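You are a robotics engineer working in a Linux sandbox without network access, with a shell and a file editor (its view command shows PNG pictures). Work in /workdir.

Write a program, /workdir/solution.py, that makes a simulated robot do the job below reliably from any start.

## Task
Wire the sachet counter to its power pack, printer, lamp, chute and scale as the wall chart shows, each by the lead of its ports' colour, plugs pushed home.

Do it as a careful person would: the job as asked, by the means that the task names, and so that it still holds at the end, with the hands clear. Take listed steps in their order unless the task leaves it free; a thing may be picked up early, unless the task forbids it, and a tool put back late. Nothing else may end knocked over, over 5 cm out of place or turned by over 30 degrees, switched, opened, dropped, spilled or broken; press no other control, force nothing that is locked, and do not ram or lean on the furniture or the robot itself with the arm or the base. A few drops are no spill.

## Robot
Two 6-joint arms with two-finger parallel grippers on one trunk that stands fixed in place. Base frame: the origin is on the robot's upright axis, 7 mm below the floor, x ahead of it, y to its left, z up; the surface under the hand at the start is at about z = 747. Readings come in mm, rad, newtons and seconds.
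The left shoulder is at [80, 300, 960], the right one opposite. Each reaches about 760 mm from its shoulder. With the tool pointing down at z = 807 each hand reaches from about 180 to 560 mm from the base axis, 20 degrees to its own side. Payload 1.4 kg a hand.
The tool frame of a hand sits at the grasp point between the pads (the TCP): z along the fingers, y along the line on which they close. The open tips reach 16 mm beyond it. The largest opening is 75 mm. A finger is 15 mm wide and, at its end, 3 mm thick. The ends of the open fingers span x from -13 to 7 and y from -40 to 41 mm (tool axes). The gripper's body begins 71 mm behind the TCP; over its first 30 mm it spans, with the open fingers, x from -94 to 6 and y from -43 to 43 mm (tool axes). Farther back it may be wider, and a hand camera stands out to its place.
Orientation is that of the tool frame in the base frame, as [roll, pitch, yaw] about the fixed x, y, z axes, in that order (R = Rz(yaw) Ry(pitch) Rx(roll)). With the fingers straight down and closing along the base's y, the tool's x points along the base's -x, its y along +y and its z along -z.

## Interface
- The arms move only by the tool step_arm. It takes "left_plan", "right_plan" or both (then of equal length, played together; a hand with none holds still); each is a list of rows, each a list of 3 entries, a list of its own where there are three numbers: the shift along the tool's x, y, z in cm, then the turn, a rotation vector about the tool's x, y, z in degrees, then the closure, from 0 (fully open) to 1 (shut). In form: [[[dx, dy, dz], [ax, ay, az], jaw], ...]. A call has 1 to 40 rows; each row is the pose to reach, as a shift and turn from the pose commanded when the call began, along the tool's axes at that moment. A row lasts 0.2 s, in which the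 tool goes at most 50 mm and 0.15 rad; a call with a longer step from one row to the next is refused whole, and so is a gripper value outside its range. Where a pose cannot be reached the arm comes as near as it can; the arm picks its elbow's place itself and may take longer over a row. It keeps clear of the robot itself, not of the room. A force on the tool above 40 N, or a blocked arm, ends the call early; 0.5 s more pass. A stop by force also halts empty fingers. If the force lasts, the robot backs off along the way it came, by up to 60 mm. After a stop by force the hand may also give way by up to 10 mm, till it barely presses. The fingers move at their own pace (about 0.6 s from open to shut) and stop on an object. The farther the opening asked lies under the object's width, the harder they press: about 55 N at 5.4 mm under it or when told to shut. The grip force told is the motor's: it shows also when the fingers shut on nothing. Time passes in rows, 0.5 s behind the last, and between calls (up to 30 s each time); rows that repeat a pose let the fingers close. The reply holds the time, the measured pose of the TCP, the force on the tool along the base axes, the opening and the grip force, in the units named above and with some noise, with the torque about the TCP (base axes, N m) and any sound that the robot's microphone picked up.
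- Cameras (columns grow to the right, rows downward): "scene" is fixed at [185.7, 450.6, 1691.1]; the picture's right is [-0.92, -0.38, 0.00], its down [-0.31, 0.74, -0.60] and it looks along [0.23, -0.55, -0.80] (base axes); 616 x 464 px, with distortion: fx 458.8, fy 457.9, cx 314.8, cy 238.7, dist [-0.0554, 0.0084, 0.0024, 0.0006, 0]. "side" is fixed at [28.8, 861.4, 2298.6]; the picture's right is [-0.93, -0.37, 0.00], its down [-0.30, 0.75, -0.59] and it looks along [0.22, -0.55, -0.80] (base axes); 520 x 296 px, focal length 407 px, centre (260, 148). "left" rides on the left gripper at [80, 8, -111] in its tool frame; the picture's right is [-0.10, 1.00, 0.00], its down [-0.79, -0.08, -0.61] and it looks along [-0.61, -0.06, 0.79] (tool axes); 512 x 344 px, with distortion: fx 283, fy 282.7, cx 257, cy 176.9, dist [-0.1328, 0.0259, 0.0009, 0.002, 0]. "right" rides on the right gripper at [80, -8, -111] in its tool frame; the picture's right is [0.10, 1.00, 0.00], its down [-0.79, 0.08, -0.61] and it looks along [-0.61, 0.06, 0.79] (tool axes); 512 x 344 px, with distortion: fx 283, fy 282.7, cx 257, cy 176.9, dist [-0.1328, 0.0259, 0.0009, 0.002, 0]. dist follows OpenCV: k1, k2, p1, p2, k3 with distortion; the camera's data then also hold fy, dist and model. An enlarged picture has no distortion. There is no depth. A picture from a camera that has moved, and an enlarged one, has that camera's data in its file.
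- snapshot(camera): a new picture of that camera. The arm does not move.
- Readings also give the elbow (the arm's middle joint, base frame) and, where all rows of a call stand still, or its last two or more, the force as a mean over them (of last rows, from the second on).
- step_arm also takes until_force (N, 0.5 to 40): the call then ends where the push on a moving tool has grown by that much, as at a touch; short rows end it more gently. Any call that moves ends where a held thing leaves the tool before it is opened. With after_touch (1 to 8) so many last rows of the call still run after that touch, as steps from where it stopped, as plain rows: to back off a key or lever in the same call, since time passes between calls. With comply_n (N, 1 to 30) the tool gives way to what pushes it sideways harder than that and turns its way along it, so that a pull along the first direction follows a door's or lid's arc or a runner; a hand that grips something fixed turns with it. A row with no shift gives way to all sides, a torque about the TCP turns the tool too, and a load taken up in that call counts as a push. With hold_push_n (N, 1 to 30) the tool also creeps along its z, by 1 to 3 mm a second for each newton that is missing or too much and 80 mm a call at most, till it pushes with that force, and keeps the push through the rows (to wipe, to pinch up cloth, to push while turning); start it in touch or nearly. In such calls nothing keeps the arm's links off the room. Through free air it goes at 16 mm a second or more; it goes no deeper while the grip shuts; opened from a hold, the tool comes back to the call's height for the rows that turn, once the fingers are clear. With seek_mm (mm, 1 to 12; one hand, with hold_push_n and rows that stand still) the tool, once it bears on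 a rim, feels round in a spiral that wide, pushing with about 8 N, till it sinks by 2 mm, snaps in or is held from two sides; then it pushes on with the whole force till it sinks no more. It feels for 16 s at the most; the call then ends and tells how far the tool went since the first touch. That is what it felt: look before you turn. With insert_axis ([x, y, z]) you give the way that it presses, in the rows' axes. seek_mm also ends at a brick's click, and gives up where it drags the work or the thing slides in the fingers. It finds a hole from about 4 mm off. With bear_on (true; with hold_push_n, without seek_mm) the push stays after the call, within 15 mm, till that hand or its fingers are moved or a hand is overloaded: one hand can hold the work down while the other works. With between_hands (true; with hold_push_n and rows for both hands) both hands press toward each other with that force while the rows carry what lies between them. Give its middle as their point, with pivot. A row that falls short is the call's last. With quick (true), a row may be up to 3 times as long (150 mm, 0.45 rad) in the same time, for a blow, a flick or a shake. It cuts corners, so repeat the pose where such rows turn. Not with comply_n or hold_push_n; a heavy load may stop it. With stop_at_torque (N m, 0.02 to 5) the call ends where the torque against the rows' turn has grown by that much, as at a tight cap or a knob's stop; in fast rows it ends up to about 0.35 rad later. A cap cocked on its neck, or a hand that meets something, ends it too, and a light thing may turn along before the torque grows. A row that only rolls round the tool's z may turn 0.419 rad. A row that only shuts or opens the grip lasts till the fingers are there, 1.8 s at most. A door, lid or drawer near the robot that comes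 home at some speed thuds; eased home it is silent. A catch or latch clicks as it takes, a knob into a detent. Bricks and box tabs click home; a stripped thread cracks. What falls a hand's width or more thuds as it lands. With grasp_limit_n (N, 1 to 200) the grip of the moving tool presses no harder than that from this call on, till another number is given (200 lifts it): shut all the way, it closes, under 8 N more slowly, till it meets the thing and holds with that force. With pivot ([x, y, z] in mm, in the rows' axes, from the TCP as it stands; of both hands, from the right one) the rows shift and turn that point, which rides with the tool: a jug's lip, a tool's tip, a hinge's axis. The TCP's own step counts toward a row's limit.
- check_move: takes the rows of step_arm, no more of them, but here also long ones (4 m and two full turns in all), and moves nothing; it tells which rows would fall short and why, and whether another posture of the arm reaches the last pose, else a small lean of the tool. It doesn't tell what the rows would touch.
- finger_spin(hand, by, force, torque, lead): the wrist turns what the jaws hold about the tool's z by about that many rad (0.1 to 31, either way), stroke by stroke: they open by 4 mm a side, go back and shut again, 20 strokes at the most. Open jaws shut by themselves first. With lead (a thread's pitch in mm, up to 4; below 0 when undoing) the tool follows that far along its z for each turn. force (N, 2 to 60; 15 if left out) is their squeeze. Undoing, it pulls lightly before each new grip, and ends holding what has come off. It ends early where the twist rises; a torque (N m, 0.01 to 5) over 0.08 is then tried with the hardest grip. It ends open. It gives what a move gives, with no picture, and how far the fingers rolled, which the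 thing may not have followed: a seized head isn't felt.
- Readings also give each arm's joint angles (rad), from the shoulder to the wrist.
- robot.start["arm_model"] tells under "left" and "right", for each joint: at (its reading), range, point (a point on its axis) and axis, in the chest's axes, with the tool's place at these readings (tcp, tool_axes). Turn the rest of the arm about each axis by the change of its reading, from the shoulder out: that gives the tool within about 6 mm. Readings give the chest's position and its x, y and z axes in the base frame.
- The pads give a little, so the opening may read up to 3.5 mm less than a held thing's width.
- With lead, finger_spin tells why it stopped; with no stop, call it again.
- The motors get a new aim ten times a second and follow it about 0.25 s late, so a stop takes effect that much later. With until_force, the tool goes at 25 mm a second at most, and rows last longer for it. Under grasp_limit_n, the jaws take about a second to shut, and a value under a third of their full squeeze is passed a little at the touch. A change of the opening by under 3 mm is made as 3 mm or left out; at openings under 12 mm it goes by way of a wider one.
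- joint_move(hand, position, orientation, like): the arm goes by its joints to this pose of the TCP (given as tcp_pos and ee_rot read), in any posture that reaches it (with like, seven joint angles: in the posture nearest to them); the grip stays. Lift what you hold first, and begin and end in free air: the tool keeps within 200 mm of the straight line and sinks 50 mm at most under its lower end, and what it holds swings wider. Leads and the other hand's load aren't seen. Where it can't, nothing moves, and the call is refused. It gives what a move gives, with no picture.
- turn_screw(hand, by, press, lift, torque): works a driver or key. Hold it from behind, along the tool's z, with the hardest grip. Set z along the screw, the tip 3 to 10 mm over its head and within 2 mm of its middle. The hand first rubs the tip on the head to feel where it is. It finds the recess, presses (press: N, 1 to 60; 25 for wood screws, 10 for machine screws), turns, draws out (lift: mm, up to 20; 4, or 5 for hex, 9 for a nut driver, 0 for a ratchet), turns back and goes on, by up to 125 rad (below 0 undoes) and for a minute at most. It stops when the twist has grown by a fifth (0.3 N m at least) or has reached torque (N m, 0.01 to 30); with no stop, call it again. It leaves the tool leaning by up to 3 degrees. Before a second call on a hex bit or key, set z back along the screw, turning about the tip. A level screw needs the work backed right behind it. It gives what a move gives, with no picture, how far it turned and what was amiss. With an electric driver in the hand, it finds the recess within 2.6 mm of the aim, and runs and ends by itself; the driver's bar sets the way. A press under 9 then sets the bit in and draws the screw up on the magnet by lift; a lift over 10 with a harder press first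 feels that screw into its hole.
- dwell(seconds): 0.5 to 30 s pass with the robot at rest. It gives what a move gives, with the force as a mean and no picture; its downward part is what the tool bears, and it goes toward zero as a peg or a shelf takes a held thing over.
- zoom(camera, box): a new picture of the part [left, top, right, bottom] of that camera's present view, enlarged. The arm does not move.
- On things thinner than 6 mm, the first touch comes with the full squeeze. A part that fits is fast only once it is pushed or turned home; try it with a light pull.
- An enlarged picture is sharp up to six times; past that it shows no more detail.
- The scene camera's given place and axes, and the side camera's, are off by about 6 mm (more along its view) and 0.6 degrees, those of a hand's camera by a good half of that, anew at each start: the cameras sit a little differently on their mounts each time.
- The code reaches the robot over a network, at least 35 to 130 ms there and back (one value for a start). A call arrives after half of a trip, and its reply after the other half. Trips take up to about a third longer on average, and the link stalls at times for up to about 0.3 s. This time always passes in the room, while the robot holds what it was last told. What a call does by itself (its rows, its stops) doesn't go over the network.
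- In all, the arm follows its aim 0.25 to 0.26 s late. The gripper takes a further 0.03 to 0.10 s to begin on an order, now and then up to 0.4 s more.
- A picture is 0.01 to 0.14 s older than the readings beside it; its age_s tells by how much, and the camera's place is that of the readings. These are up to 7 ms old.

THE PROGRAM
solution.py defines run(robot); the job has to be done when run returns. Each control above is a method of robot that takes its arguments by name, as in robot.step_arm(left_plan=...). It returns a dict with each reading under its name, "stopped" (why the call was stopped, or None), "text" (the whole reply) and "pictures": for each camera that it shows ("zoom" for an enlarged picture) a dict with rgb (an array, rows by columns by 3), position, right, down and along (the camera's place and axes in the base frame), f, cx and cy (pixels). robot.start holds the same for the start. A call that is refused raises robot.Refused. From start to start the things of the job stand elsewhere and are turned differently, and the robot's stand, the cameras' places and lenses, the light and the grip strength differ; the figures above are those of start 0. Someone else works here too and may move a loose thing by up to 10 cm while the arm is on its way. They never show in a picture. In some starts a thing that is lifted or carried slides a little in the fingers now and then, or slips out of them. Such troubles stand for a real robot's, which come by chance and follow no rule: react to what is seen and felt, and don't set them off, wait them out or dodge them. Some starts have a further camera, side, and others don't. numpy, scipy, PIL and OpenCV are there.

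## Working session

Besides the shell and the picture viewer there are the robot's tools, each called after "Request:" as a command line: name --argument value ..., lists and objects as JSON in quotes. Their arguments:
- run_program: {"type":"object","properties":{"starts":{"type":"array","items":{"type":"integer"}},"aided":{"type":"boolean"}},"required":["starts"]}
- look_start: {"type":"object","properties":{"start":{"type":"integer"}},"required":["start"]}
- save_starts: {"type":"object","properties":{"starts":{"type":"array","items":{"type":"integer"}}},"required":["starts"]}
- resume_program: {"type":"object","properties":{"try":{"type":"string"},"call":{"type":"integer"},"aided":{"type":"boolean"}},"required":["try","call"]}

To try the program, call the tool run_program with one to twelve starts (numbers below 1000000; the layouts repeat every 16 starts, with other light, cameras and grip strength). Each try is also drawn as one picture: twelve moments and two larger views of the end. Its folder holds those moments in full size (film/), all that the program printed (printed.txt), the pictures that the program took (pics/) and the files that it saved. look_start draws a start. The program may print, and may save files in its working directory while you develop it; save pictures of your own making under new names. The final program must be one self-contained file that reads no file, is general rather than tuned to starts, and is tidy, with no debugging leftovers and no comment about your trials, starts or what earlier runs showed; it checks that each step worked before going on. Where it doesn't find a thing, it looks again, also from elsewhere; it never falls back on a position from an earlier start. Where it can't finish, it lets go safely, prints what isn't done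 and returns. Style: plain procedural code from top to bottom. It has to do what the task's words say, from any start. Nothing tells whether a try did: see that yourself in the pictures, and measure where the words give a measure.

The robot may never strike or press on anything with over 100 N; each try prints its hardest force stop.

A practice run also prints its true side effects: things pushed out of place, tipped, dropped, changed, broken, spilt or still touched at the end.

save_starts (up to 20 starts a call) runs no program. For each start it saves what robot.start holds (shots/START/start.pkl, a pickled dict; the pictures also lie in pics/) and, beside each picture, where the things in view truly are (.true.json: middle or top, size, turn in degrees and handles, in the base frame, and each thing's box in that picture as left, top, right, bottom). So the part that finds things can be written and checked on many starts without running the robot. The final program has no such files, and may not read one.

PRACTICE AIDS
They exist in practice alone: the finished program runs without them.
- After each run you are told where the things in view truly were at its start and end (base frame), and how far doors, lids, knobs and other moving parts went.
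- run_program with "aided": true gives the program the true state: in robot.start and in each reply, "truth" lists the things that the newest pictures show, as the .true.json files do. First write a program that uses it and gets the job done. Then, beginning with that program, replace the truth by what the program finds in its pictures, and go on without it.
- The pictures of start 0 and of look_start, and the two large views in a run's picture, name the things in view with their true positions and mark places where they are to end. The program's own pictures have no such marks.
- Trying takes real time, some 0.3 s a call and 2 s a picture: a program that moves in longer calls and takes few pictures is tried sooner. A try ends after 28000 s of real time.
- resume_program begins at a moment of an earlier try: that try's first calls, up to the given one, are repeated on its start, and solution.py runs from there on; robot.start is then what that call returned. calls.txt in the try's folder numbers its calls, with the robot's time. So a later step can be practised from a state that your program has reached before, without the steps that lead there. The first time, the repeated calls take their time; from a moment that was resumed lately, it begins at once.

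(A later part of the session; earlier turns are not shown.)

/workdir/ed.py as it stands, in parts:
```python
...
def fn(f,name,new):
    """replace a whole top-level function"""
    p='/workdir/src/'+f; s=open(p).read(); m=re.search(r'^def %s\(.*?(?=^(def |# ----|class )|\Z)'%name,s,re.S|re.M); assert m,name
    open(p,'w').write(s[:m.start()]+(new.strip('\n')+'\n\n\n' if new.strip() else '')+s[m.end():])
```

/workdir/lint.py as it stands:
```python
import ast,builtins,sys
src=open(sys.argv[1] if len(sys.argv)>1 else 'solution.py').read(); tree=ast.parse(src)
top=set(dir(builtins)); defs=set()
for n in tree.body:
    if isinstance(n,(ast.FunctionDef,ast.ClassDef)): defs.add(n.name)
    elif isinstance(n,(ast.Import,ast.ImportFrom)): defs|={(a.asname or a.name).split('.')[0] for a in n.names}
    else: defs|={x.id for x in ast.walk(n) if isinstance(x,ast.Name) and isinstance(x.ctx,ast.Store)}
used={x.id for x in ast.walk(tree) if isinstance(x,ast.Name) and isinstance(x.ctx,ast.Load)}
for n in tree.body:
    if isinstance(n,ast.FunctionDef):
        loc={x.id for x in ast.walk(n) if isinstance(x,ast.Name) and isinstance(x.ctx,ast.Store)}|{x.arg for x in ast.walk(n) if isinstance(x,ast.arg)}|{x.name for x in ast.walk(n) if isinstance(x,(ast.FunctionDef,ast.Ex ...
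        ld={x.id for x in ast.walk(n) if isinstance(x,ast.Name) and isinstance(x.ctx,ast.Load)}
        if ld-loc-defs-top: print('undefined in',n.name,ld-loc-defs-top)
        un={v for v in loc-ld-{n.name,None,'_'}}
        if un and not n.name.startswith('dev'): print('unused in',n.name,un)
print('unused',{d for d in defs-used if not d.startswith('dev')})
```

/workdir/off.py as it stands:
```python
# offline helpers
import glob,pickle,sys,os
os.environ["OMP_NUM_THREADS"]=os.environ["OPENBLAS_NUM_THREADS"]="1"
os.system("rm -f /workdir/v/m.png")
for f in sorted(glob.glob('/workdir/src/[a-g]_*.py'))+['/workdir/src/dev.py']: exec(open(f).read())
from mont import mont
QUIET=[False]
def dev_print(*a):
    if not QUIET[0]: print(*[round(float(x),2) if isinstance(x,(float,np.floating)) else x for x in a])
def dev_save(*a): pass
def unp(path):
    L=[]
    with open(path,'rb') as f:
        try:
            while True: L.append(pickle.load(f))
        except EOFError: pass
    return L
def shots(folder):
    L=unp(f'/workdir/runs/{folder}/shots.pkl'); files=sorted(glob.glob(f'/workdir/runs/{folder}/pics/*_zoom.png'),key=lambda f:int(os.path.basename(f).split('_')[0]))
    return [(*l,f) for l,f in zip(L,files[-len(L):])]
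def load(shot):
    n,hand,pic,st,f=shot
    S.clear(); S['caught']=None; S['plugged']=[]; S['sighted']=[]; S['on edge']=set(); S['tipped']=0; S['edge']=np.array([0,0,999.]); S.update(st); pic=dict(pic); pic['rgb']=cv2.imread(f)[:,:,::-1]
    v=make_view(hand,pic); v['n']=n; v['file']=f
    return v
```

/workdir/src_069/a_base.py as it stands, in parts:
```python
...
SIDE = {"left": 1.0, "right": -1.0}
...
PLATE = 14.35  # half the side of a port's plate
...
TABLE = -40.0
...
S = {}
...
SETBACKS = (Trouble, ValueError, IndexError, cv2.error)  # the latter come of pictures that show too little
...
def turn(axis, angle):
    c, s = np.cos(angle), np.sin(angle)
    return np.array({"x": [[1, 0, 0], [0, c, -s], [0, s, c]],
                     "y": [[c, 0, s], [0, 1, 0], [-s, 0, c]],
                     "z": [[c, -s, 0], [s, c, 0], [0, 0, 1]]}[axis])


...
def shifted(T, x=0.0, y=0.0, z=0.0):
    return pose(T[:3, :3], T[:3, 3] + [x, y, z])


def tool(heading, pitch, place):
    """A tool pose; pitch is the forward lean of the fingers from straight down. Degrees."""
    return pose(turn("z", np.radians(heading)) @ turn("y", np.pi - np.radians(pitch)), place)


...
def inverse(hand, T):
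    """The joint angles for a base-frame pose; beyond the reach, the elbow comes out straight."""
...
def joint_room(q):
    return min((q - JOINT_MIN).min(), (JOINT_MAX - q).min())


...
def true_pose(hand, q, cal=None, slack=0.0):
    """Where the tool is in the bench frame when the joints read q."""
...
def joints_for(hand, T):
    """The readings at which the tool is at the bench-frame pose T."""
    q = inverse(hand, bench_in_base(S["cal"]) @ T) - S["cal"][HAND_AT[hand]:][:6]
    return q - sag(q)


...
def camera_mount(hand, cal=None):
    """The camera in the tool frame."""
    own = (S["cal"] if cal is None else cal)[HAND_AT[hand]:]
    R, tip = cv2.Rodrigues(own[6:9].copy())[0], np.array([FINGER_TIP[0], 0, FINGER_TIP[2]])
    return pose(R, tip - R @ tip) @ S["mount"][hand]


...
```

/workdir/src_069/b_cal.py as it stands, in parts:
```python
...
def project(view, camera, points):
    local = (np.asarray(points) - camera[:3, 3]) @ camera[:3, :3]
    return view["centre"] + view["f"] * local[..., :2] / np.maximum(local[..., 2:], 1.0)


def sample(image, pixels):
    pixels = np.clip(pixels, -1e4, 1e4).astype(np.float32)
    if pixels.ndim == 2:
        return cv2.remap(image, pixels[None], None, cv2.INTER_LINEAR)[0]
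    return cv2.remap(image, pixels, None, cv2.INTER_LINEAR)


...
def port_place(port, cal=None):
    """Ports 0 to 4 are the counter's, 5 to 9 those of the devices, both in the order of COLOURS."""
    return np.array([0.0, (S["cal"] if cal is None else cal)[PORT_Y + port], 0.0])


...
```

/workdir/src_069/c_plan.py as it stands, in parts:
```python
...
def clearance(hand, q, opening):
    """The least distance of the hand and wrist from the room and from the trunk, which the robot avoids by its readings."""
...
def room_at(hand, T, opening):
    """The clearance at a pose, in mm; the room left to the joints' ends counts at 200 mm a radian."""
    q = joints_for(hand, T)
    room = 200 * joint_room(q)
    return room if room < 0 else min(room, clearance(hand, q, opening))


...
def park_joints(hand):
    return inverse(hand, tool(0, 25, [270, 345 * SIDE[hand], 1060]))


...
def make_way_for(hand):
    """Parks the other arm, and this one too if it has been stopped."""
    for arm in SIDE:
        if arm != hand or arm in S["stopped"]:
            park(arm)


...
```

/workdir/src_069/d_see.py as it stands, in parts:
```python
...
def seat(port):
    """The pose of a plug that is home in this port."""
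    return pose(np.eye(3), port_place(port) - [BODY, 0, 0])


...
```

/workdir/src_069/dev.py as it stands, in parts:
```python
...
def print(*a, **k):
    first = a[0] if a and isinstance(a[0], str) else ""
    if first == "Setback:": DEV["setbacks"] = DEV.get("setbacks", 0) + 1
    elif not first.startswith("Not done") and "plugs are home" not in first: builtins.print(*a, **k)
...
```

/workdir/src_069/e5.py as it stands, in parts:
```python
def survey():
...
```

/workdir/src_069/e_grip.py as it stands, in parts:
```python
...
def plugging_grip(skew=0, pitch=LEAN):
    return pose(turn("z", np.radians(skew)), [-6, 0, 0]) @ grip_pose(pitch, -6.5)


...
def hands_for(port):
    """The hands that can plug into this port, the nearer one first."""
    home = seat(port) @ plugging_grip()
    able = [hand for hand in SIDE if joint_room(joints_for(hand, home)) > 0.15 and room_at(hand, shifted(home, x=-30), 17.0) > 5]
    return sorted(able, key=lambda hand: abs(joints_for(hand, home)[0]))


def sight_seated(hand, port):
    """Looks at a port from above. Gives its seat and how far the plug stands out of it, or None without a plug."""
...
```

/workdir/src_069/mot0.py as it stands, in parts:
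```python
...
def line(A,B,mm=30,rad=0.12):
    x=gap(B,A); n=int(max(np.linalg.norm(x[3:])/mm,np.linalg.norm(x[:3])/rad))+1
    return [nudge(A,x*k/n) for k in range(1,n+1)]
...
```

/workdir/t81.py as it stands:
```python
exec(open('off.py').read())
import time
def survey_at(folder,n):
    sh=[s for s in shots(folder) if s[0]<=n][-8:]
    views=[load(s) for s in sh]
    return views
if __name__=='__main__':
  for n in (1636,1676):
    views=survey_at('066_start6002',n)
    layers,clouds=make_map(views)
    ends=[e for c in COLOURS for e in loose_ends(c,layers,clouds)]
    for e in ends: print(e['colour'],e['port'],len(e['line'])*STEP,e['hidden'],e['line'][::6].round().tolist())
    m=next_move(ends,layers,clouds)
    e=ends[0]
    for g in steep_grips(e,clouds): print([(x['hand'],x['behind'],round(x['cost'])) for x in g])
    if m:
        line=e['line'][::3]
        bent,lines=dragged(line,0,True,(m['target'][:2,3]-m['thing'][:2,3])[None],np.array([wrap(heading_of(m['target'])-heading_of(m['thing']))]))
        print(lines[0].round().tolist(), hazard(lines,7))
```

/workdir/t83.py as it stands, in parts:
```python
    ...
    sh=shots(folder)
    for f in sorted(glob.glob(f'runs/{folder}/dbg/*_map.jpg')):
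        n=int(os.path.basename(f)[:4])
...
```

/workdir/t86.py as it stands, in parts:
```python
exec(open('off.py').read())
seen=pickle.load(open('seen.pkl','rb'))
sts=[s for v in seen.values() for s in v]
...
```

View /workdir/runs/069_start7024/film.png

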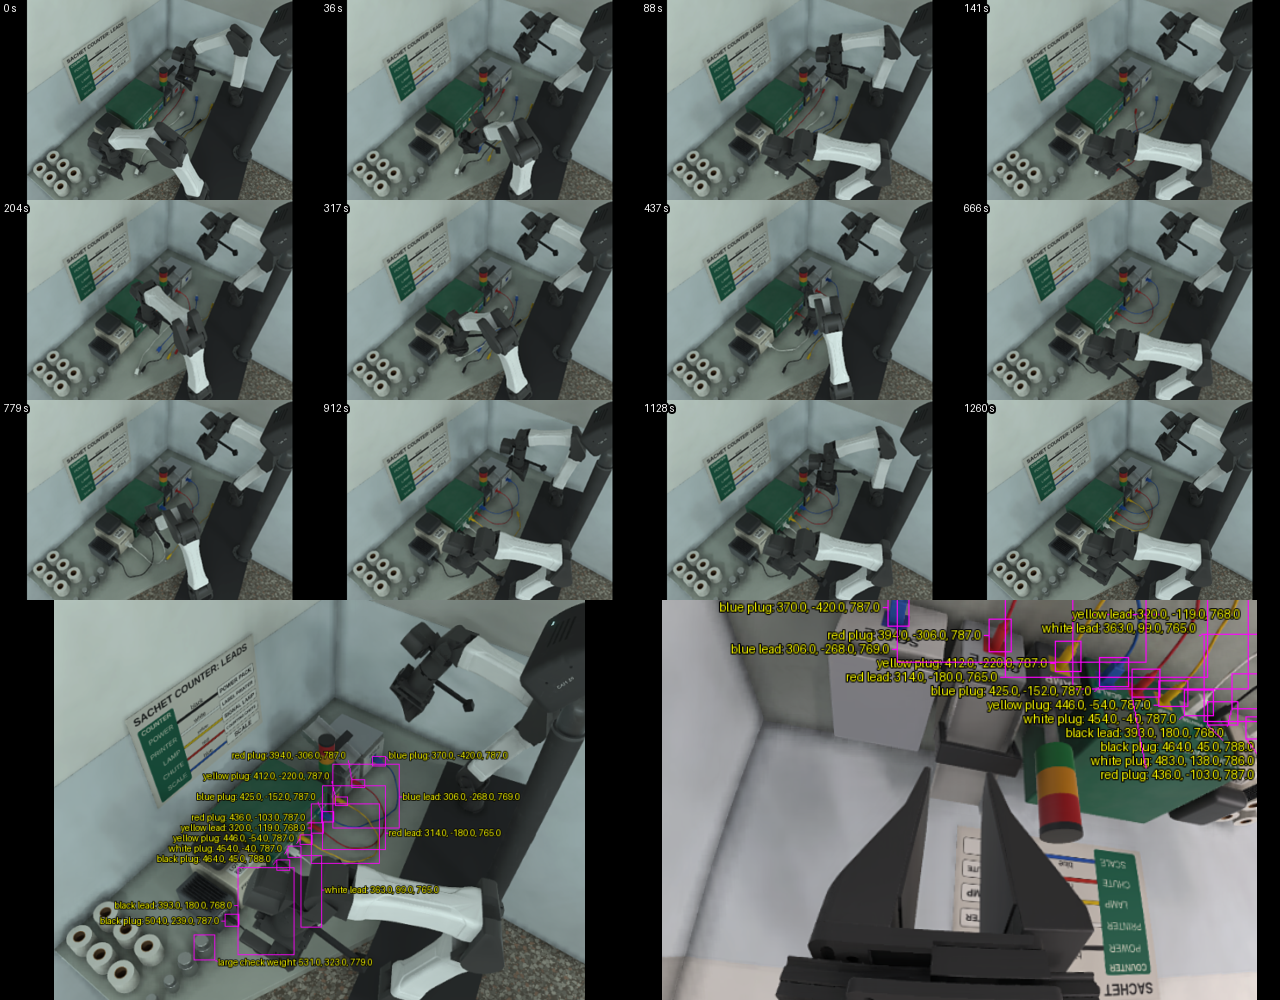

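```bash
cd /workdir && python3 - <<'E'
from ed import *
fn('e_grip.py','hands_for','''def hands_for(port):
    """The hands that can plug into this port, the nearer one first. If neither has room to spare, that one tries."""
    home = seat(port) @ plugging_grip()
    hands = sorted(SIDE, key=lambda hand: abs(joints_for(hand, home)[0]))
    able = [hand for hand in hands if joint_room(joints_for(hand, home)) > 0.15 and room_at(hand, shifted(home, x=-30), 17.0) > 5]
    return able or hands[:1]
''')
E
cat > t87.py <<'E'
exec(open('off.py').read())
seen=pickle.load(open('seen.pkl','rb'))
sts=[s for v in seen.values() for s in v]
SEARCH=((90, 0, 45), (60, -25, 45), (160, 15, 45), (0, 0, 38), (120, -10, 52))
sh=shots('069_start7024'); v0=[load(s) for s in sh[:6]]; v0=[v for v in v0 if v['image'].shape==v0[-1]['image'].shape and abs(v['f']-v0[-1]['f'])<1][0]
def vis(hand,y,heading,pitch,x=330):
    s=SIDE[hand]; q=inverse(hand,tool(heading*s,pitch,[x,y*s,930]))
    cam=true_pose(hand,q)@camera_mount(hand); out=[]
    for p in range(5):
        pts=port_place(p)+np.array([[0,a,b] for a in (-15,0,15) for b in (-15,0,15)])
        sight=port_place(p)-cam[:3,3]
        out.append(sample(v0['free'],project(v0,cam,pts)).mean()*(sight[0]>0.45*np.linalg.norm(sight)))
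    px=project(v0,cam,[port_place(p) for p in (2,3,4)]); sp=np.linalg.norm(px[0]-px[2])/2
    size=np.sqrt(cv2.contourArea(np.float32(project(v0,cam,port_place(3)+PLATE*np.array([[0,1,1],[0,1,-1],[0,-1,-1],[0,-1,1]])))))
    mid=np.linalg.norm(px[1]-px.mean(0))/sp
    ok=min(out[2:])>0.99 and sum(o>0.6 for o in out)>=4 and mid<0.09 and 1.35<sp/size<2.45
    return ok,np.round(out,1),round(mid,2),round(sp/size,2),round(joint_room(q),2),round(clearance(hand,q,10.))
if __name__=='__main__':
  for f in sorted(glob.glob('runs/06[89]_start*/log.txt')):
    L=unp(f.replace('log.txt','shots.pkl')); S.clear(); S.update(L[-1][3]); out=[]
    log=open(f).read().split('\n')
    for hand in SIDE:
        n=lambda l:int(l.split('|')[1].split(']')[0])
        a=[n(l) for l in log if 'mount '+hand in l][-1]; b=[n(l) for l in log if 'learn '+hand in l][0]
        out+=[hand,sum(a<l[0]<=b for l in L),''.join(str(int(vis(hand,*p)[0])) for p in SEARCH)]
    print(f[5:18],S['cal'][2].round(),*out)
  rng=np.random.default_rng(0); bad=[]
  for i in range(600):
    st=sts[i%len(sts)]; x,y,yaw=rng.uniform([-552,-125,-14],[-458,62,14])
    S.clear(); S.update(st); S['cal']=st['cal'].copy()
    S['cal'][0]=np.radians(yaw); S['cal'][1:3]=-(turn('z',np.radians(yaw))@[x,y,0])[:2]
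    bad.append([S['cal'][2]]+[sum(vis(hand,*p)[0] for p in SEARCH) for hand in SIDE])
  bad=np.array(bad); print((bad[:,1:]==0).mean(0),(bad[:,1:]<=1).mean(0)); print(np.sort(bad[bad[:,1]==0,0]).round(),np.sort(bad[bad[:,2]==0,0]).round())
E
python3 t87.py
```

```text
068_start7000 15.0 left 1 11011 right 1 11011
068_start7001 159.0 left 1 11111 right 1 11011
068_start7002 81.0 left 1 11111 right 1 11011
068_start7003 15.0 left 1 11011 right 1 11011
068_start7004 -0.0 left 1 11011 right 1 11111
068_start7005 117.0 left 1 11111 right 1 01011
068_start7006 -43.0 left 1 11011 right 1 11111
068_start7007 -18.0 left 1 11011 right 1 11011
068_start7008 -56.0 left 1 01011 right 1 10110
068_start7009 16.0 left 1 11011 right 1 11111
068_start7010 -8.0 left 1 11011 right 1 11011
068_start7011 28.0 left 1 11011 right 1 11011
069_start7012 84.0 left 1 11111 right 1 11011
069_start7013 -35.0 left 1 11011 right 1 11111
069_start7014 92.0 left 1 11111 right 1 11011
069_start7015 210.0 left 1 10111 right 1 01011
069_start7017 158.0 left 1 11111 right 1 11011
069_start7024 -55.0 left 1 11011 right 1 10110
069_start7026 -8.0 left 1 11011 right 1 11011
069_start7028 83.0 left 1 11111 right 1 11011
069_start7029 -36.0 left 1 11011 right 1 11111
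069_start7030 91.0 left 1 11111 right 1 11011
069_start7031 210.0 left 1 10111 right 1 01011
069_start7033 160.0 left 1 11111 right 1 11011
[0. 0.] [0.01 0.02]
[] []
```

```bash
cd /workdir && cat > t88.py <<'E'
exec(open('off.py').read())
seen=pickle.load(open('seen.pkl','rb'))
sts=[s for v in seen.values() for s in v]
QUIET[0]=True
def allowed(hand,path): return True
worst=[]
def play(hand,path):
    worst.append(min(clearance(hand,q,17.) for q in path)); S['aim'][hand]=path[-1]; return True
def reset_aim(hand): S['aim'][hand]=park_joints(hand); worst.append(-99)
def look(hand,box=None): return None
def set_fingers(hand,o): S['opening'][hand]=o; return 0
class Done(Exception): pass
def sight_port(*a): raise Done
rng=np.random.default_rng(int(sys.argv[1])); 
for i in range(150):
    st=sts[i%len(sts)]; x,y,yaw=rng.uniform([-552,-125,-14],[-458,62,14])
    S.clear(); S.update(st); S['cal']=st['cal'].copy(); S['aim']={h:park_joints(h) for h in SIDE}; S['stopped']=set(); S['opening']=dict(S['opening'])
    S['cal'][0]=np.radians(yaw); S['cal'][1:3]=-(turn('z',np.radians(yaw))@[x,y,0])[:2]
    out=[]; worst.clear()
    for k in range(4):
        S['surveys']=k
        try: survey(['left','right'][k%2])
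        except SETBACKS as e: out.append(('survey',k,str(e)[:30]))
    w1=min(worst); worst.clear()
    for p in sorted(range(10),key=lambda p:port_place(p)[1]):
        try: h=hands_for(p)[0]; make_way_for(h); sight_seated(h,p)
        except Done: pass
        except SETBACKS as e: out.append(('seated',p,str(e)[:30]))
    if out or min(w1,min(worst))<2: print(round(x),round(y),round(yaw),out,round(w1),round(min(worst)),flush=True)
print('done')
E
(timeout 560 python3 t88.py 0 > a.txt 2>&1 & timeout 560 python3 t88.py 1 > b.txt 2>&1; wait); cat a.txt b.txt | cut -c1-250
```

```text
-503 -108 13 [] -9 -9
-498 -124 8 [] 0 0
-545 -112 10 [] -7 -7
-500 -123 6 [] 2 2
done
-534 -110 10 [] -6 -6
-474 -113 9 [] -1 -1
-498 -95 13 [] 1 1
-550 -113 13 [] -15 -15
-512 -102 13 [] -1 -1
done
```

```bash
cd /workdir && cat > t89.py <<'E'
__name__='x'
exec(open('t81.py').read())
ims=[]
for folder,n in (('069_start7031',1030),('069_start7024',500)):
    fs=[int(os.path.basename(f)[:4]) for f in sorted(glob.glob(f'runs/{folder}/dbg/*_map.jpg'))]
    n=min(fs,key=lambda k:abs(k-n))
    views=survey_at(folder,n)
    print([round(clearance(h,park_joints(h),75.)) for h in SIDE])
    best=min(views,key=lambda v:(v['camera'][:3,3]+300*v['camera'][:3,:3]@np.r_[(np.array(v['image'].shape[1::-1])/2-v['centre'])/v['f'],1])[1])
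    y,x=np.meshgrid(np.arange(-350,-700,-0.5),np.arange(0,-300,-0.5))
    im=sample(best['image'],project(best,best['camera'],np.dstack([x,y,0*x+TABLE]))).astype(np.uint8).copy()
    for yy in (-500,-550,-600,-650): cv2.line(im,(int((-350-yy)*2),0),(int((-350-yy)*2),30),(255,255,0),1); cv2.putText(im,str(yy),(int((-350-yy)*2)-20,45),0,0.5,(255,255,0),1)
    ims.append(im)
cv2.imwrite('v/m.png',np.hstack(ims)[:,:,::-1])
E
python3 t89.py; python3 - <<'E'
import pickle,glob,numpy as np
for f in sorted(glob.glob('/workdir/shots/1??/start.pkl')):
    s=pickle.load(open(f,'rb')); print(int(f.split('/')[3])%16,np.round(s['left_tcp_pos']),np.round(s['right_tcp_pos']))
E
```

```text
[109, -13]
[109, 97]
4 [ 294.  160. 1031.] [ 251. -111. 1031.]
5 [397. 304. 886.] [ 398. -304.  885.]
6 [391. 300. 893.] [ 400. -301.  885.]
7 [400. 301. 884.] [ 399. -297.  885.]
8 [ 307.  297. 1032.] [ 281. -179. 1033.]
9 [ 279.  188. 1030.] [ 394. -300.  884.]
10 [ 303.  148. 1026.] [ 281. -440. 1024.]
11 [395. 299. 889.] [ 399. -303.  884.]
12 [400. 304. 886.] [ 398. -304.  885.]
13 [ 298.  157. 1031.] [ 399. -303.  885.]
14 [398. 298. 888.] [ 399. -299.  886.]
15 [399. 305. 886.] [ 399. -304.  884.]
0 [397. 296. 886.] [ 307. -303.  884.]
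1 [ 307.  300. 1028.] [ 250. -477. 1026.]
2 [399. 300. 885.] [ 234. -482. 1034.]
3 [398. 301. 888.] [ 392. -300.  887.]
```

View /workdir/v/m.png

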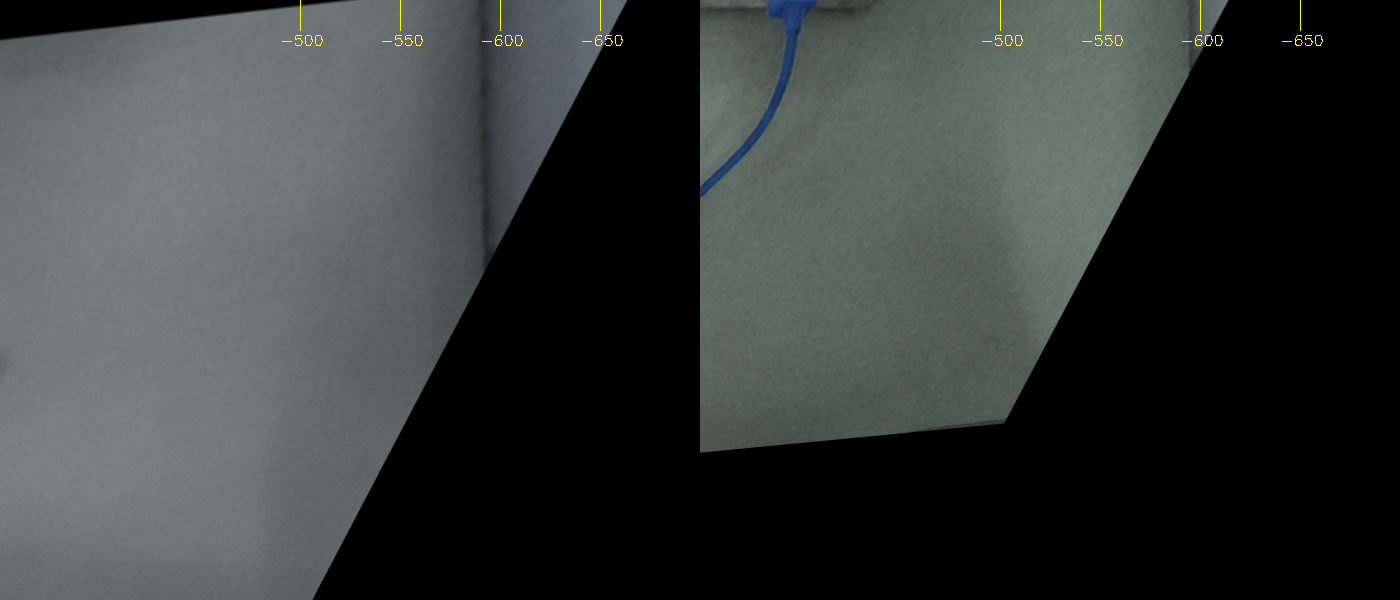

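```bash
cd /workdir && grep -n "return able or" src/e_grip.py && python3 final.py && python3 lint.py && cp solution.py final_3.py && rm -rf src_070 && cp -r src src_070; df -h /workdir | tail -1
```

```text
364:    return able or hands[:1]
1925 lines; longest 139
unused set()
/dev/vda        252G   18G   64G  22% /
```

Request:
run_program --starts '[8000,8001,8002,8003,8004,8005,8006,8007,8008,8009,8010,8011]'

```text
start 8000: the program ran to its end; ended at 1379 s after 1234 calls; force stops 0; side effects: none; picture: runs/070_start8000/film.png
truly, at the start (base frame, mm): black lead middle [291.0, 24.0, 750.0]; black plug middle [366.0, 216.0, 753.0], turned -2.0 degrees; black plug middle [212.0, -173.0, 753.0], turned 161.0 degrees; white lead middle [375.0, 27.0, 749.0]; white plug middle [389.0, 238.0, 753.0], turned 11.0 degrees; white plug middle [320.0, -181.0, 753.0], turned 169.0 degrees; yellow lead middle [230.0, -98.0, 750.0]; yellow plug middle [274.0, 112.0, 753.0], turned 3.0 degrees; yellow plug middle [181.0, -308.0, 753.0], turned 180.0 degrees; red lead middle [397.0, -138.0, 749.0]; red plug middle [445.0, 74.0, 753.0], turned -13.0 degrees; red plug middle [375.0, -354.0, 753.0], turned -180.0 degrees; blue lead middle [286.0, -120.0, 749.0]; blue plug middle [343.0, 85.0, 753.0], turned -8.0 degrees; blue plug middle [281.0, -327.0, 753.0], turned -162.0 degrees; large check weight middle [531.0, 323.0, 779.0], turned -12.0 degrees
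truly, at the end (base frame, mm): black lead middle [392.0, 178.0, 765.0]; black plug middle [504.0, 239.0, 787.0], turned -102.0 degrees; black plug middle [464.0, 45.0, 787.0], turned -102.0 degrees; white lead middle [381.0, 43.0, 775.0]; white plug middle [483.0, 137.0, 787.0], turned -101.0 degrees; white plug middle [454.0, -4.0, 787.0], turned -101.0 degrees; yellow lead middle [322.0, -112.0, 766.0]; yellow plug middle [446.0, -54.0, 787.0], turned -102.0 degrees; yellow plug middle [412.0, -220.0, 787.0], turned -101.0 degrees; red lead middle [311.0, -188.0, 765.0]; red plug middle [436.0, -103.0, 787.0], turned -102.0 degrees; red plug middle [394.0, -306.0, 787.0], turned -102.0 degrees; blue lead middle [307.0, -268.0, 770.0]; blue plug middle [425.0, -152.0, 787.0], turned -101.0 degrees; blue plug middle [370.0, -421.0, 787.0], turned -103.0 degrees; large check weight middle [531.0, 323.0, 779.0], turned -12.0 degrees
10 of 10 plugs are home.

start 8001: the program ran to its end; ended at 938 s after 789 calls; force stops 0; side effects: none; picture: runs/070_start8001/film.png
truly, at the start (base frame, mm): black lead middle [346.0, -53.0, 735.0]; black plug middle [353.0, 159.0, 738.0], turned -21.0 degrees; black plug middle [335.0, -267.0, 738.0], turned 167.0 degrees; white lead middle [366.0, -12.0, 737.0]; white plug middle [447.0, 159.0, 738.0], turned -53.0 degrees; white plug middle [399.0, -209.0, 738.0], turned -175.0 degrees; yellow lead middle [226.0, -67.0, 731.0]; yellow plug middle [265.0, 119.0, 738.0], turned -61.0 degrees; yellow plug middle [311.0, -257.0, 738.0], turned -143.0 degrees; red lead middle [455.0, -9.0, 736.0]; red plug middle [497.0, 183.0, 738.0], turned -39.0 degrees; red plug middle [525.0, -208.0, 738.0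], turned -155.0 degrees; blue lead middle [490.0, -92.0, 735.0]; blue plug middle [508.0, 125.0, 738.0], turned -5.0 degrees; blue plug middle [472.0, -308.0, 738.0], turned 175.0 degrees; large check weight middle [502.0, 449.0, 764.0], turned 4.0 degrees
truly, at the end (base frame, mm): black lead middle [405.0, 197.0, 753.0]; black plug middle [503.0, 306.0, 772.0], turned -86.0 degrees; black plug middle [517.0, 109.0, 772.0], turned -86.0 degrees; white lead middle [407.0, 117.0, 750.0]; white plug middle [510.0, 204.0, 772.0], turned -86.0 degrees; white plug middle [520.0, 59.0, 772.0], turned -86.0 degrees; yellow lead middle [423.0, -93.0, 751.0]; yellow plug middle [527.0, 9.0, 772.0], turned -86.0 degrees; yellow plug middle [539.0, -160.0, 772.0], turned -86.0 degrees; red lead middle [432.0, -152.0, 754.0]; red plug middle [530.0, -41.0, 772.0], turned 94.0 degrees; red plug middle [545.0, -247.0, 772.0], turned 94.0 degrees; blue lead middle [452.0, -232.0, 750.0]; blue plug middle [533.0, -91.0, 772.0], turned -86.0 degrees; blue plug middle [553.0, -365.0, 772.0], turned -87.0 degrees; large check weight middle [506.0, 395.0, 764.0], turned 4.0 degrees
10 of 10 plugs are home.

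start 8002: the program ran to its end; ended at 1232 s after 1059 calls; force stops 0; side effects: none; picture: runs/070_start8002/film.png
truly, at the start (base frame, mm): black lead middle [414.0, 50.0, 742.0]; black plug middle [360.0, 251.0, 746.0], turned 32.0 degrees; black plug middle [403.0, -163.0, 746.0], turned 171.0 degrees; white lead middle [454.0, -104.0, 742.0]; white plug middle [450.0, 110.0, 746.0], turned -4.0 degrees; white plug middle [468.0, -317.0, 746.0], turned 178.0 degrees; yellow lead middle [198.0, -87.0, 742.0]; yellow plug middle [252.0, 112.0, 746.0], turned -27.0 degrees; yellow plug middle [266.0, -274.0, 746.0], turned -144.0 degrees; red lead middle [468.0, -16.0, 744.0]; red plug middle [483.0, 201.0, 746.0], turned -1.0 degrees; red plug middle [426.0, -229.0, 746.0], turned 162.0 degrees; blue lead middle [358.0, -74.0, 742.0]; blue plug middle [402.0, 131.0, 746.0], turned -6.0 degrees; blue plug middle [397.0, -270.0, 746.0], turned -147.0 degrees; large check weight middle [490.0, 376.0, 771.0], turned -1.0 degrees
truly, at the end (base frame, mm): black lead middle [372.0, 191.0, 761.0]; black plug middle [479.0, 288.0, 779.0], turned -91.0 degrees; black plug middle [475.0, 90.0, 780.0], turned -91.0 degrees; white lead middle [366.0, 118.0, 758.0]; white plug middle [477.0, 185.0, 779.0], turned -92.0 degrees; white plug middle [474.0, 40.0, 779.0], turned -91.0 degrees; yellow lead middle [365.0, -99.0, 759.0]; yellow plug middle [476.0, -10.0, 780.0], turned -91.0 degrees; yellow plug middle [472.0, -180.0, 780.0], turned -91.0 degrees; red lead middle [384.0, -199.0, 759.0]; red plug middle [474.0, -60.0, 779.0], turned -91.0 degrees; red plug middle [470.0, -267.0, 780.0], turned -91.0 degrees; blue lead middle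 [379.0, -248.0, 757.0]; blue plug middle [473.0, -110.0, 779.0], turned -91.0 degrees; blue plug middle [467.0, -385.0, 779.0], turned -92.0 degrees; large check weight middle [490.0, 376.0, 771.0], turned -1.0 degrees
10 of 10 plugs are home.

start 8003: the program ran to its end; ended at 1134 s after 945 calls; force stops 0; side effects: none; picture: runs/070_start8003/film.png
truly, at the start (base frame, mm): black lead middle [333.0, 90.0, 744.0]; black plug middle [360.0, 301.0, 746.0], turned -11.0 degrees; black plug middle [369.0, -117.0, 746.0], turned -155.0 degrees; white lead middle [404.0, -65.0, 742.0]; white plug middle [380.0, 145.0, 746.0], turned 21.0 degrees; white plug middle [371.0, -276.0, 746.0], turned 169.0 degrees; yellow lead middle [260.0, -65.0, 742.0]; yellow plug middle [211.0, 146.0, 746.0], turned 10.0 degrees; yellow plug middle [276.0, -278.0, 746.0], turned 171.0 degrees; red lead middle [433.0, 51.0, 742.0]; red plug middle [424.0, 264.0, 746.0], turned -9.0 degrees; red plug middle [472.0, -162.0, 746.0], turned -173.0 degrees; blue lead middle [312.0, -58.0, 742.0]; blue plug middle [299.0, 155.0, 746.0], turned 18.0 degrees; blue plug middle [301.0, -275.0, 746.0], turned 179.0 degrees; large check weight middle [460.0, 400.0, 771.0], turned 2.0 degrees
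truly, at the end (base frame, mm): black lead middle [356.0, 201.0, 758.0]; black plug middle [455.0, 312.0, 779.0], turned -87.0 degrees; black plug middle [463.0, 114.0, 779.0], turned -88.0 degrees; white lead middle [356.0, 156.0, 759.0]; white plug middle [459.0, 209.0, 779.0], turned -88.0 degrees; white plug middle [465.0, 64.0, 779.0], turned -88.0 degrees; yellow lead middle [363.0, -72.0, 759.0]; yellow plug middle [469.0, 14.0, 779.0], turned -88.0 degrees; yellow plug middle [476.0, -156.0, 780.0], turned -87.0 degrees; red lead middle [371.0, -140.0, 758.0]; red plug middle [471.0, -36.0, 779.0], turned -88.0 degrees; red plug middle [480.0, -242.0, 779.0], turned -88.0 degrees; blue lead middle [386.0, -225.0, 762.0]; blue plug middle [473.0, -86.0, 779.0], turned -87.0 degrees; blue plug middle [485.0, -360.0, 779.0], turned -88.0 degrees; large check weight middle [460.0, 400.0, 771.0], turned 2.0 degrees
Setback: another lead is in the way of the black one
10 of 10 plugs are home.

start 8004: the program ran to its end; ended at 1058 s after 934 calls; force stops 0; side effects: none; picture: runs/070_start8004/film.png
truly, at the start (base frame, mm): black lead middle [275.0, 197.0, 739.0]; black plug middle [337.0, 383.0, 743.0], turned -54.0 degrees; black plug middle [296.0, -15.0, 743.0], turned -174.0 degrees; white lead middle [426.0, 105.0, 742.0]; white plug middle [369.0, 289.0, 743.0], turned 48.0 degrees; white plug middle [413.0, -107.0, 743.0], turned -180.0 degrees; yellow lead middle [196.0, -22.0, 738.0]; yellow plug middle [250.0, 186.0, 743.0], turned -8.0 degrees; yellow plug middle [221.0, -216.0, 743.0], turned -129.0 degrees; red lead middle [438.0, 47.0, 740.0]; red plug middle [462.0, 262.0, 743.0], turned -13.0 degrees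; red plug middle [455.0, -169.0, 743.0], turned -168.0 degrees; blue lead middle [447.0, 134.0, 739.0]; blue plug middle [405.0, 347.0, 743.0], turned 13.0 degrees; blue plug middle [462.0, -81.0, 743.0], turned 174.0 degrees; large check weight middle [460.0, 463.0, 769.0], turned 3.0 degrees
truly, at the end (base frame, mm): black lead middle [358.0, 268.0, 757.0]; black plug middle [456.0, 375.0, 776.0], turned -86.0 degrees; black plug middle [468.0, 177.0, 776.0], turned -86.0 degrees; white lead middle [356.0, 194.0, 755.0]; white plug middle [462.0, 272.0, 776.0], turned -87.0 degrees; white plug middle [471.0, 127.0, 776.0], turned -87.0 degrees; yellow lead middle [371.0, -9.0, 756.0]; yellow plug middle [476.0, 77.0, 777.0], turned -86.0 degrees; yellow plug middle [487.0, -92.0, 777.0], turned -86.0 degrees; red lead middle [381.0, -91.0, 755.0]; red plug middle [479.0, 28.0, 777.0], turned -87.0 degrees; red plug middle [492.0, -179.0, 777.0], turned -86.0 degrees; blue lead middle [398.0, -166.0, 759.0]; blue plug middle [482.0, -23.0, 777.0], turned -86.0 degrees; blue plug middle [498.0, -297.0, 777.0], turned -87.0 degrees; large check weight middle [460.0, 463.0, 769.0], turned 3.0 degrees
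10 of 10 plugs are home.

start 8005: the program ran to its end; ended at 1026 s after 874 calls; force stops 0; side effects: none; picture: runs/070_start8005/film.png
truly, at the start (base frame, mm): black lead middle [270.0, 15.0, 746.0]; black plug middle [326.0, 224.0, 748.0], turned -14.0 degrees; black plug middle [231.0, -196.0, 748.0], turned 176.0 degrees; white lead middle [397.0, -49.0, 744.0]; white plug middle [421.0, 165.0, 748.0], turned -7.0 degrees; white plug middle [372.0, -263.0, 748.0], turned 173.0 degrees; yellow lead middle [268.0, -96.0, 745.0]; yellow plug middle [279.0, 121.0, 748.0], turned -3.0 degrees; yellow plug middle [228.0, -309.0, 748.0], turned 162.0 degrees; red lead middle [412.0, 37.0, 747.0]; red plug middle [504.0, 226.0, 748.0], turned -28.0 degrees; red plug middle [435.0, -155.0, 749.0], turned -141.0 degrees; blue lead middle [374.0, -92.0, 745.0]; blue plug middle [369.0, 118.0, 748.0], turned 29.0 degrees; blue plug middle [285.0, -267.0, 748.0], turned 107.0 degrees; large check weight middle [528.0, 357.0, 774.0], turned -6.0 degrees
truly, at the end (base frame, mm): black lead middle [396.0, 184.0, 763.0]; black plug middle [510.0, 271.0, 782.0], turned -96.0 degrees; black plug middle [491.0, 74.0, 782.0], turned -96.0 degrees; white lead middle [383.0, 110.0, 760.0]; white plug middle [499.0, 168.0, 782.0], turned -97.0 degrees; white plug middle [485.0, 24.0, 782.0], turned -96.0 degrees; yellow lead middle [365.0, -98.0, 761.0]; yellow plug middle [483.0, -26.0, 782.0], turned -96.0 degrees; yellow plug middle [467.0, -196.0, 782.0], turned -95.0 degrees; red lead middle [364.0, -166.0, 760.0]; red plug middle [478.0, -76.0, 782.0], turned -96.0 degrees; red plug middle [458.0, -282.0, 782.0], turned -96.0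 degrees; blue lead middle [368.0, -253.0, 763.0]; blue plug middle [473.0, -126.0, 782.0], turned -95.0 degrees; blue plug middle [446.0, -399.0, 782.0], turned -96.0 degrees; large check weight middle [528.0, 357.0, 774.0], turned -6.0 degrees
10 of 10 plugs are home.

start 8006: the program ran to its end; ended at 1183 s after 982 calls; force stops 0; side effects: none; picture: runs/070_start8006/film.png
truly, at the start (base frame, mm): black lead middle [436.0, 150.0, 747.0]; black plug middle [407.0, 349.0, 749.0], turned -25.0 degrees; black plug middle [536.0, -37.0, 749.0], turned -146.0 degrees; white lead middle [377.0, 47.0, 748.0]; white plug middle [362.0, 240.0, 749.0], turned 6.0 degrees; white plug middle [485.0, -115.0, 749.0], turned -121.0 degrees; yellow lead middle [280.0, 48.0, 746.0]; yellow plug middle [280.0, 248.0, 749.0], turned -41.0 degrees; yellow plug middle [368.0, -147.0, 749.0], turned -145.0 degrees; red lead middle [479.0, 2.0, 746.0]; red plug middle [361.0, 181.0, 752.0], turned 44.0 degrees; red plug middle [543.0, -203.0, 749.0], turned -167.0 degrees; blue lead middle [376.0, 21.0, 745.0]; blue plug middle [333.0, 232.0, 749.0], turned 19.0 degrees; blue plug middle [411.0, -193.0, 749.0], turned -168.0 degrees; large check weight middle [438.0, 487.0, 775.0], turned 13.0 degrees
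truly, at the end (base frame, mm): black lead middle [371.0, 279.0, 766.0]; black plug middle [449.0, 399.0, 783.0], turned -77.0 degrees; black plug middle [494.0, 206.0, 783.0], turned -77.0 degrees; white lead middle [386.0, 200.0, 761.0]; white plug middle [472.0, 298.0, 783.0], turned -77.0 degrees; white plug middle [506.0, 158.0, 783.0], turned -77.0 degrees; yellow lead middle [432.0, -1.0, 762.0]; yellow plug middle [520.0, 109.0, 783.0], turned -77.0 degrees; yellow plug middle [559.0, -56.0, 783.0], turned -76.0 degrees; red lead middle [452.0, -63.0, 761.0]; red plug middle [531.0, 61.0, 783.0], turned -78.0 degrees; red plug middle [579.0, -141.0, 783.0], turned -76.0 degrees; blue lead middle [483.0, -142.0, 766.0]; blue plug middle [542.0, 12.0, 782.0], turned -77.0 degrees; blue plug middle [606.0, -256.0, 783.0], turned -76.0 degrees; large check weight middle [438.0, 487.0, 775.0], turned 13.0 degrees
10 of 10 plugs are home.

start 8007: the program ran to its end; ended at 1438 s after 1194 calls; force stops 0; side effects: none; picture: runs/070_start8007/film.png
truly, at the start (base frame, mm): black lead middle [423.0, 242.0, 753.0]; black plug middle [415.0, 429.0, 755.0], turned 53.0 degrees; black plug middle [317.0, 62.0, 755.0], turned 142.0 degrees; white lead middle [394.0, 228.0, 752.0]; white plug middle [376.0, 422.0, 755.0], turned -21.0 degrees; white plug middle [450.0, 38.0, 755.0], turned -174.0 degrees; yellow lead middle [246.0, 99.0, 751.0]; yellow plug middle [291.0, 270.0, 755.0], turned -64.0 degrees; yellow plug middle [350.0, -77.0, 755.0], turned -126.0 degrees; red lead middle [493.0, 92.0, 751.0]; red plug middle [494.0, 308.0, 755.0], turned -4.0 degrees; red plug middle [548.0, -115.0, 755.0], turned -153.0 degrees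; blue lead middle [375.0, 150.0, 751.0]; blue plug middle [289.0, 341.0, 755.0], turned 43.0 degrees; blue plug middle [433.0, -53.0, 755.0], turned -142.0 degrees; large check weight middle [457.0, 573.0, 780.0], turned 9.0 degrees
truly, at the end (base frame, mm): black lead middle [372.0, 372.0, 768.0]; black plug middle [461.0, 485.0, 788.0], turned -81.0 degrees; black plug middle [491.0, 289.0, 788.0], turned -81.0 degrees; white lead middle [379.0, 311.0, 767.0]; white plug middle [476.0, 383.0, 788.0], turned -82.0 degrees; white plug middle [498.0, 240.0, 788.0], turned -81.0 degrees; yellow lead middle [412.0, 94.0, 767.0]; yellow plug middle [508.0, 191.0, 788.0], turned -81.0 degrees; yellow plug middle [534.0, 23.0, 788.0], turned -81.0 degrees; red lead middle [432.0, 18.0, 767.0]; red plug middle [516.0, 141.0, 788.0], turned -81.0 degrees; red plug middle [547.0, -63.0, 788.0], turned -82.0 degrees; blue lead middle [457.0, -55.0, 769.0]; blue plug middle [523.0, 91.0, 788.0], turned -80.0 degrees; blue plug middle [564.0, -180.0, 788.0], turned -81.0 degrees; large check weight middle [457.0, 573.0, 780.0], turned 9.0 degrees
Setback: the red lead does not lie as it seemed to
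Setback: no room to take the black lead
Setback: another lead is in the way of the blue one
10 of 10 plugs are home.

start 8008: the program ran to its end; ended at 1039 s after 909 calls; force stops 0; side effects: none; picture: runs/070_start8008/film.png
truly, at the start (base frame, mm): black lead middle [398.0, 79.0, 742.0]; black plug middle [350.0, 282.0, 745.0], turned 43.0 degrees; black plug middle [396.0, -135.0, 745.0], turned 174.0 degrees; white lead middle [383.0, 79.0, 741.0]; white plug middle [396.0, 294.0, 745.0], turned -3.0 degrees; white plug middle [371.0, -136.0, 745.0], turned 177.0 degrees; yellow lead middle [218.0, -87.0, 742.0]; yellow plug middle [269.0, 107.0, 745.0], turned -38.0 degrees; yellow plug middle [289.0, -280.0, 745.0], turned -152.0 degrees; red lead middle [451.0, -81.0, 742.0]; red plug middle [438.0, 136.0, 745.0], turned 0.0 degrees; red plug middle [432.0, -293.0, 745.0], turned 158.0 degrees; blue lead middle [381.0, -59.0, 744.0]; blue plug middle [328.0, 112.0, 746.0], turned 61.0 degrees; blue plug middle [382.0, -265.0, 745.0], turned -162.0 degrees; large check weight middle [420.0, 395.0, 771.0], turned 7.0 degrees
truly, at the end (base frame, mm): black lead middle [331.0, 198.0, 759.0]; black plug middle [421.0, 307.0, 779.0], turned -83.0 degrees; black plug middle [445.0, 110.0, 779.0], turned -83.0 degrees; white lead middle [333.0, 128.0, 757.0]; white plug middle [434.0, 204.0, 779.0], turned -83.0 degrees; white plug middle [451.0, 61.0, 779.0], turned -83.0 degrees; yellow lead middle [363.0, -93.0, 759.0]; yellow plug middle [460.0, 11.0, 779.0], turned -83.0 degrees; yellow plug middle [480.0, -158.0, 779.0], turned -83.0 degrees; red lead middle [374.0, -151.0, 758.0]; red plug middle [466.0,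 -38.0, 779.0], turned -83.0 degrees; red plug middle [490.0, -244.0, 779.0], turned -83.0 degrees; blue lead middle [395.0, -237.0, 761.0]; blue plug middle [471.0, -88.0, 779.0], turned -83.0 degrees; blue plug middle [504.0, -361.0, 779.0], turned -84.0 degrees; large check weight middle [420.0, 395.0, 771.0], turned 7.0 degrees
10 of 10 plugs are home.

start 8009: the program ran to its end; ended at 1326 s after 1045 calls; force stops 0; side effects: none; picture: runs/070_start8009/film.png
truly, at the start (base frame, mm): black lead middle [373.0, 165.0, 738.0]; black plug middle [377.0, 362.0, 742.0], turned 36.0 degrees; black plug middle [297.0, -33.0, 742.0], turned 162.0 degrees; white lead middle [398.0, 125.0, 740.0]; white plug middle [448.0, 331.0, 742.0], turned -12.0 degrees; white plug middle [427.0, -74.0, 742.0], turned -138.0 degrees; yellow lead middle [283.0, 36.0, 738.0]; yellow plug middle [305.0, 247.0, 742.0], turned -8.0 degrees; yellow plug middle [357.0, -152.0, 742.0], turned -134.0 degrees; red lead middle [485.0, 174.0, 739.0]; red plug middle [482.0, 388.0, 742.0], turned 1.0 degrees; red plug middle [429.0, -29.0, 742.0], turned 152.0 degrees; blue lead middle [489.0, 42.0, 738.0]; blue plug middle [468.0, 258.0, 742.0], turned 6.0 degrees; blue plug middle [510.0, -175.0, 742.0], turned -174.0 degrees; large check weight middle [476.0, 524.0, 768.0], turned 6.0 degrees
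truly, at the end (base frame, mm): black lead middle [381.0, 329.0, 756.0]; black plug middle [475.0, 436.0, 776.0], turned -84.0 degrees; black plug middle [495.0, 239.0, 775.0], turned -84.0 degrees; white lead middle [382.0, 255.0, 754.0]; white plug middle [485.0, 333.0, 775.0], turned -85.0 degrees; white plug middle [499.0, 189.0, 775.0], turned -84.0 degrees; yellow lead middle [406.0, 42.0, 755.0]; yellow plug middle [507.0, 139.0, 776.0], turned -85.0 degrees; yellow plug middle [523.0, -30.0, 776.0], turned -84.0 degrees; red lead middle [416.0, -22.0, 754.0]; red plug middle [512.0, 89.0, 776.0], turned -85.0 degrees; red plug middle [532.0, -117.0, 776.0], turned -84.0 degrees; blue lead middle [437.0, -106.0, 758.0]; blue plug middle [516.0, 40.0, 776.0], turned -84.0 degrees; blue plug middle [543.0, -234.0, 776.0], turned -85.0 degrees; large check weight middle [476.0, 524.0, 768.0], turned 6.0 degrees
10 of 10 plugs are home.

start 8010: the program ran to its end; ended at 1092 s after 911 calls; force stops 0; side effects: none; picture: runs/070_start8010/film.png
truly, at the start (base frame, mm): black lead middle [276.0, 40.0, 736.0]; black plug middle [308.0, 248.0, 737.0], turned -15.0 degrees; black plug middle [330.0, -157.0, 738.0], turned -142.0 degrees; white lead middle [460.0, 3.0, 734.0]; white plug middle [481.0, 214.0, 737.0], turned 18.0 degrees; white plug middle [459.0, -211.0, 737.0], turned -171.0 degrees; yellow lead middle [269.0, 5.0, 733.0]; yellow plug middle [268.0, 220.0, 737.0], turned -12.0 degrees; yellow plug middle [267.0, -210.0, 737.0], turned 170.0 degrees; red lead middle [440.0, 142.0, 733.0]; red plug middle [413.0, 355.0, 737.0], turned 16.0 degrees; red plug middle [408.0, -70.0, 737.0], turned 161.0 degrees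; blue lead middle [358.0, -20.0, 733.0]; blue plug middle [368.0, 197.0, 737.0], turned -3.0 degrees; blue plug middle [348.0, -237.0, 737.0], turned 177.0 degrees
truly, at the end (base frame, mm): black lead middle [401.0, 287.0, 750.0]; black plug middle [511.0, 380.0, 771.0], turned -93.0 degrees; black plug middle [500.0, 182.0, 771.0], turned -93.0 degrees; white lead middle [394.0, 201.0, 749.0]; white plug middle [505.0, 277.0, 771.0], turned -91.0 degrees; white plug middle [497.0, 132.0, 771.0], turned -93.0 degrees; yellow lead middle [382.0, 5.0, 750.0]; yellow plug middle [497.0, 82.0, 771.0], turned -93.0 degrees; yellow plug middle [488.0, -87.0, 771.0], turned -93.0 degrees; red lead middle [384.0, -65.0, 749.0]; red plug middle [494.0, 32.0, 771.0], turned -93.0 degrees; red plug middle [483.0, -174.0, 771.0], turned -93.0 degrees; blue lead middle [391.0, -146.0, 753.0]; blue plug middle [491.0, -18.0, 771.0], turned -93.0 degrees; blue plug middle [476.0, -292.0, 771.0], turned -94.0 degrees; large check weight middle [525.0, 467.0, 763.0], turned -3.0 degrees
10 of 10 plugs are home.

start 8011: the program ran to its end; ended at 2033 s after 1726 calls; force stops 0; side effects: none; picture: runs/070_start8011/film.png
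truly, at the start (base frame, mm): black lead middle [384.0, 93.0, 746.0]; black plug middle [364.0, 287.0, 749.0], turned -18.0 degrees; black plug middle [351.0, -115.0, 750.0], turned 157.0 degrees; white lead middle [438.0, 28.0, 745.0]; white plug middle [438.0, 221.0, 750.0], turned -29.0 degrees; white plug middle [419.0, -183.0, 749.0], turned 162.0 degrees; yellow lead middle [281.0, -45.0, 745.0]; yellow plug middle [254.0, 169.0, 749.0], turned -11.0 degrees; yellow plug middle [312.0, -260.0, 749.0], turned -170.0 degrees; red lead middle [503.0, -73.0, 745.0]; red plug middle [506.0, 145.0, 749.0], turned -1.0 degrees; red plug middle [501.0, -291.0, 749.0], turned 178.0 degrees; blue lead middle [380.0, -7.0, 746.0]; blue plug middle [408.0, 208.0, 750.0], turned -12.0 degrees; blue plug middle [374.0, -224.0, 749.0], turned -180.0 degrees; large check weight middle [511.0, 410.0, 775.0], turned 2.0 degrees
truly, at the end (base frame, mm): black lead middle [413.0, 229.0, 766.0]; black plug middle [505.0, 322.0, 782.0], turned -89.0 degrees; black plug middle [512.0, 124.0, 783.0], turned -88.0 degrees; white lead middle [411.0, 124.0, 760.0]; white plug middle [508.0, 219.0, 782.0], turned -89.0 degrees; white plug middle [513.0, 74.0, 782.0], turned -88.0 degrees; yellow lead middle [409.0, -67.0, 762.0]; yellow plug middle [517.0, 24.0, 783.0], turned -88.0 degrees; yellow plug middle [523.0, -146.0, 783.0], turned -88.0 degrees; red lead middle [419.0, -125.0, 760.0]; red plug middle [519.0, -26.0, 783.0], turned -88.0 degrees; red plug middle [526.0, -233.0, 783.0], turned -88.0 degrees; blue lead middle [439.0, -204.0, 767.0]; blue plug middle [520.0, -76.0, 783.0], turned 93.0 degrees; blue plug middle [529.0, -351.0, 783.0], turned -88.0 degrees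; large check weight middle [511.0, 410.0, 775.0], turned 2.0 degrees
Setback: another lead is in the way of the white one
Setback: the blue plug is not where it was expected
Setback: the fingers do not hold the blue lead
Setback: the fingers do not hold the blue lead
Setback: the fingers do not hold the blue lead
Setback: the fingers do not hold the blue lead
Setback: the blue plug sits askew in the fingers
Setback: the blue plug sits askew in the fingers
10 of 10 plugs are home.
```

```bash
cd /workdir && cmp solution.py final_3.py && echo same && python3 lint.py && grep -nEi "dev_|# DEV|truth|open\(|pickle|imwrite|trial|start [0-9]|layout|debug" solution.py; grep -n "print(" solution.py; ls runs/070_start8011; head -3 runs/070_start8011/calls.txt | cut -c1-200; grep -il "left the tool\|thud" runs/070_start*/calls.txt runs/070_start*/printed.txt
```

```text
same
unused set()
1893:        print("Setback:", trouble)
1922:        print("Giving up:", trouble)
1924:        print("Not done: the %s plug is not seen home in the %s." % (COLOURS[port % 5], DEVICES[port - 5] if port > 4 else "counter"))
1925:    print("%d of 10 plugs are home." % len(home))
calls.txt
film
film.png
pics
printed.txt
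solution.py
1 2.8 s step_arm
2 3.6 s joint_move
3 6.4 s step_arm
```

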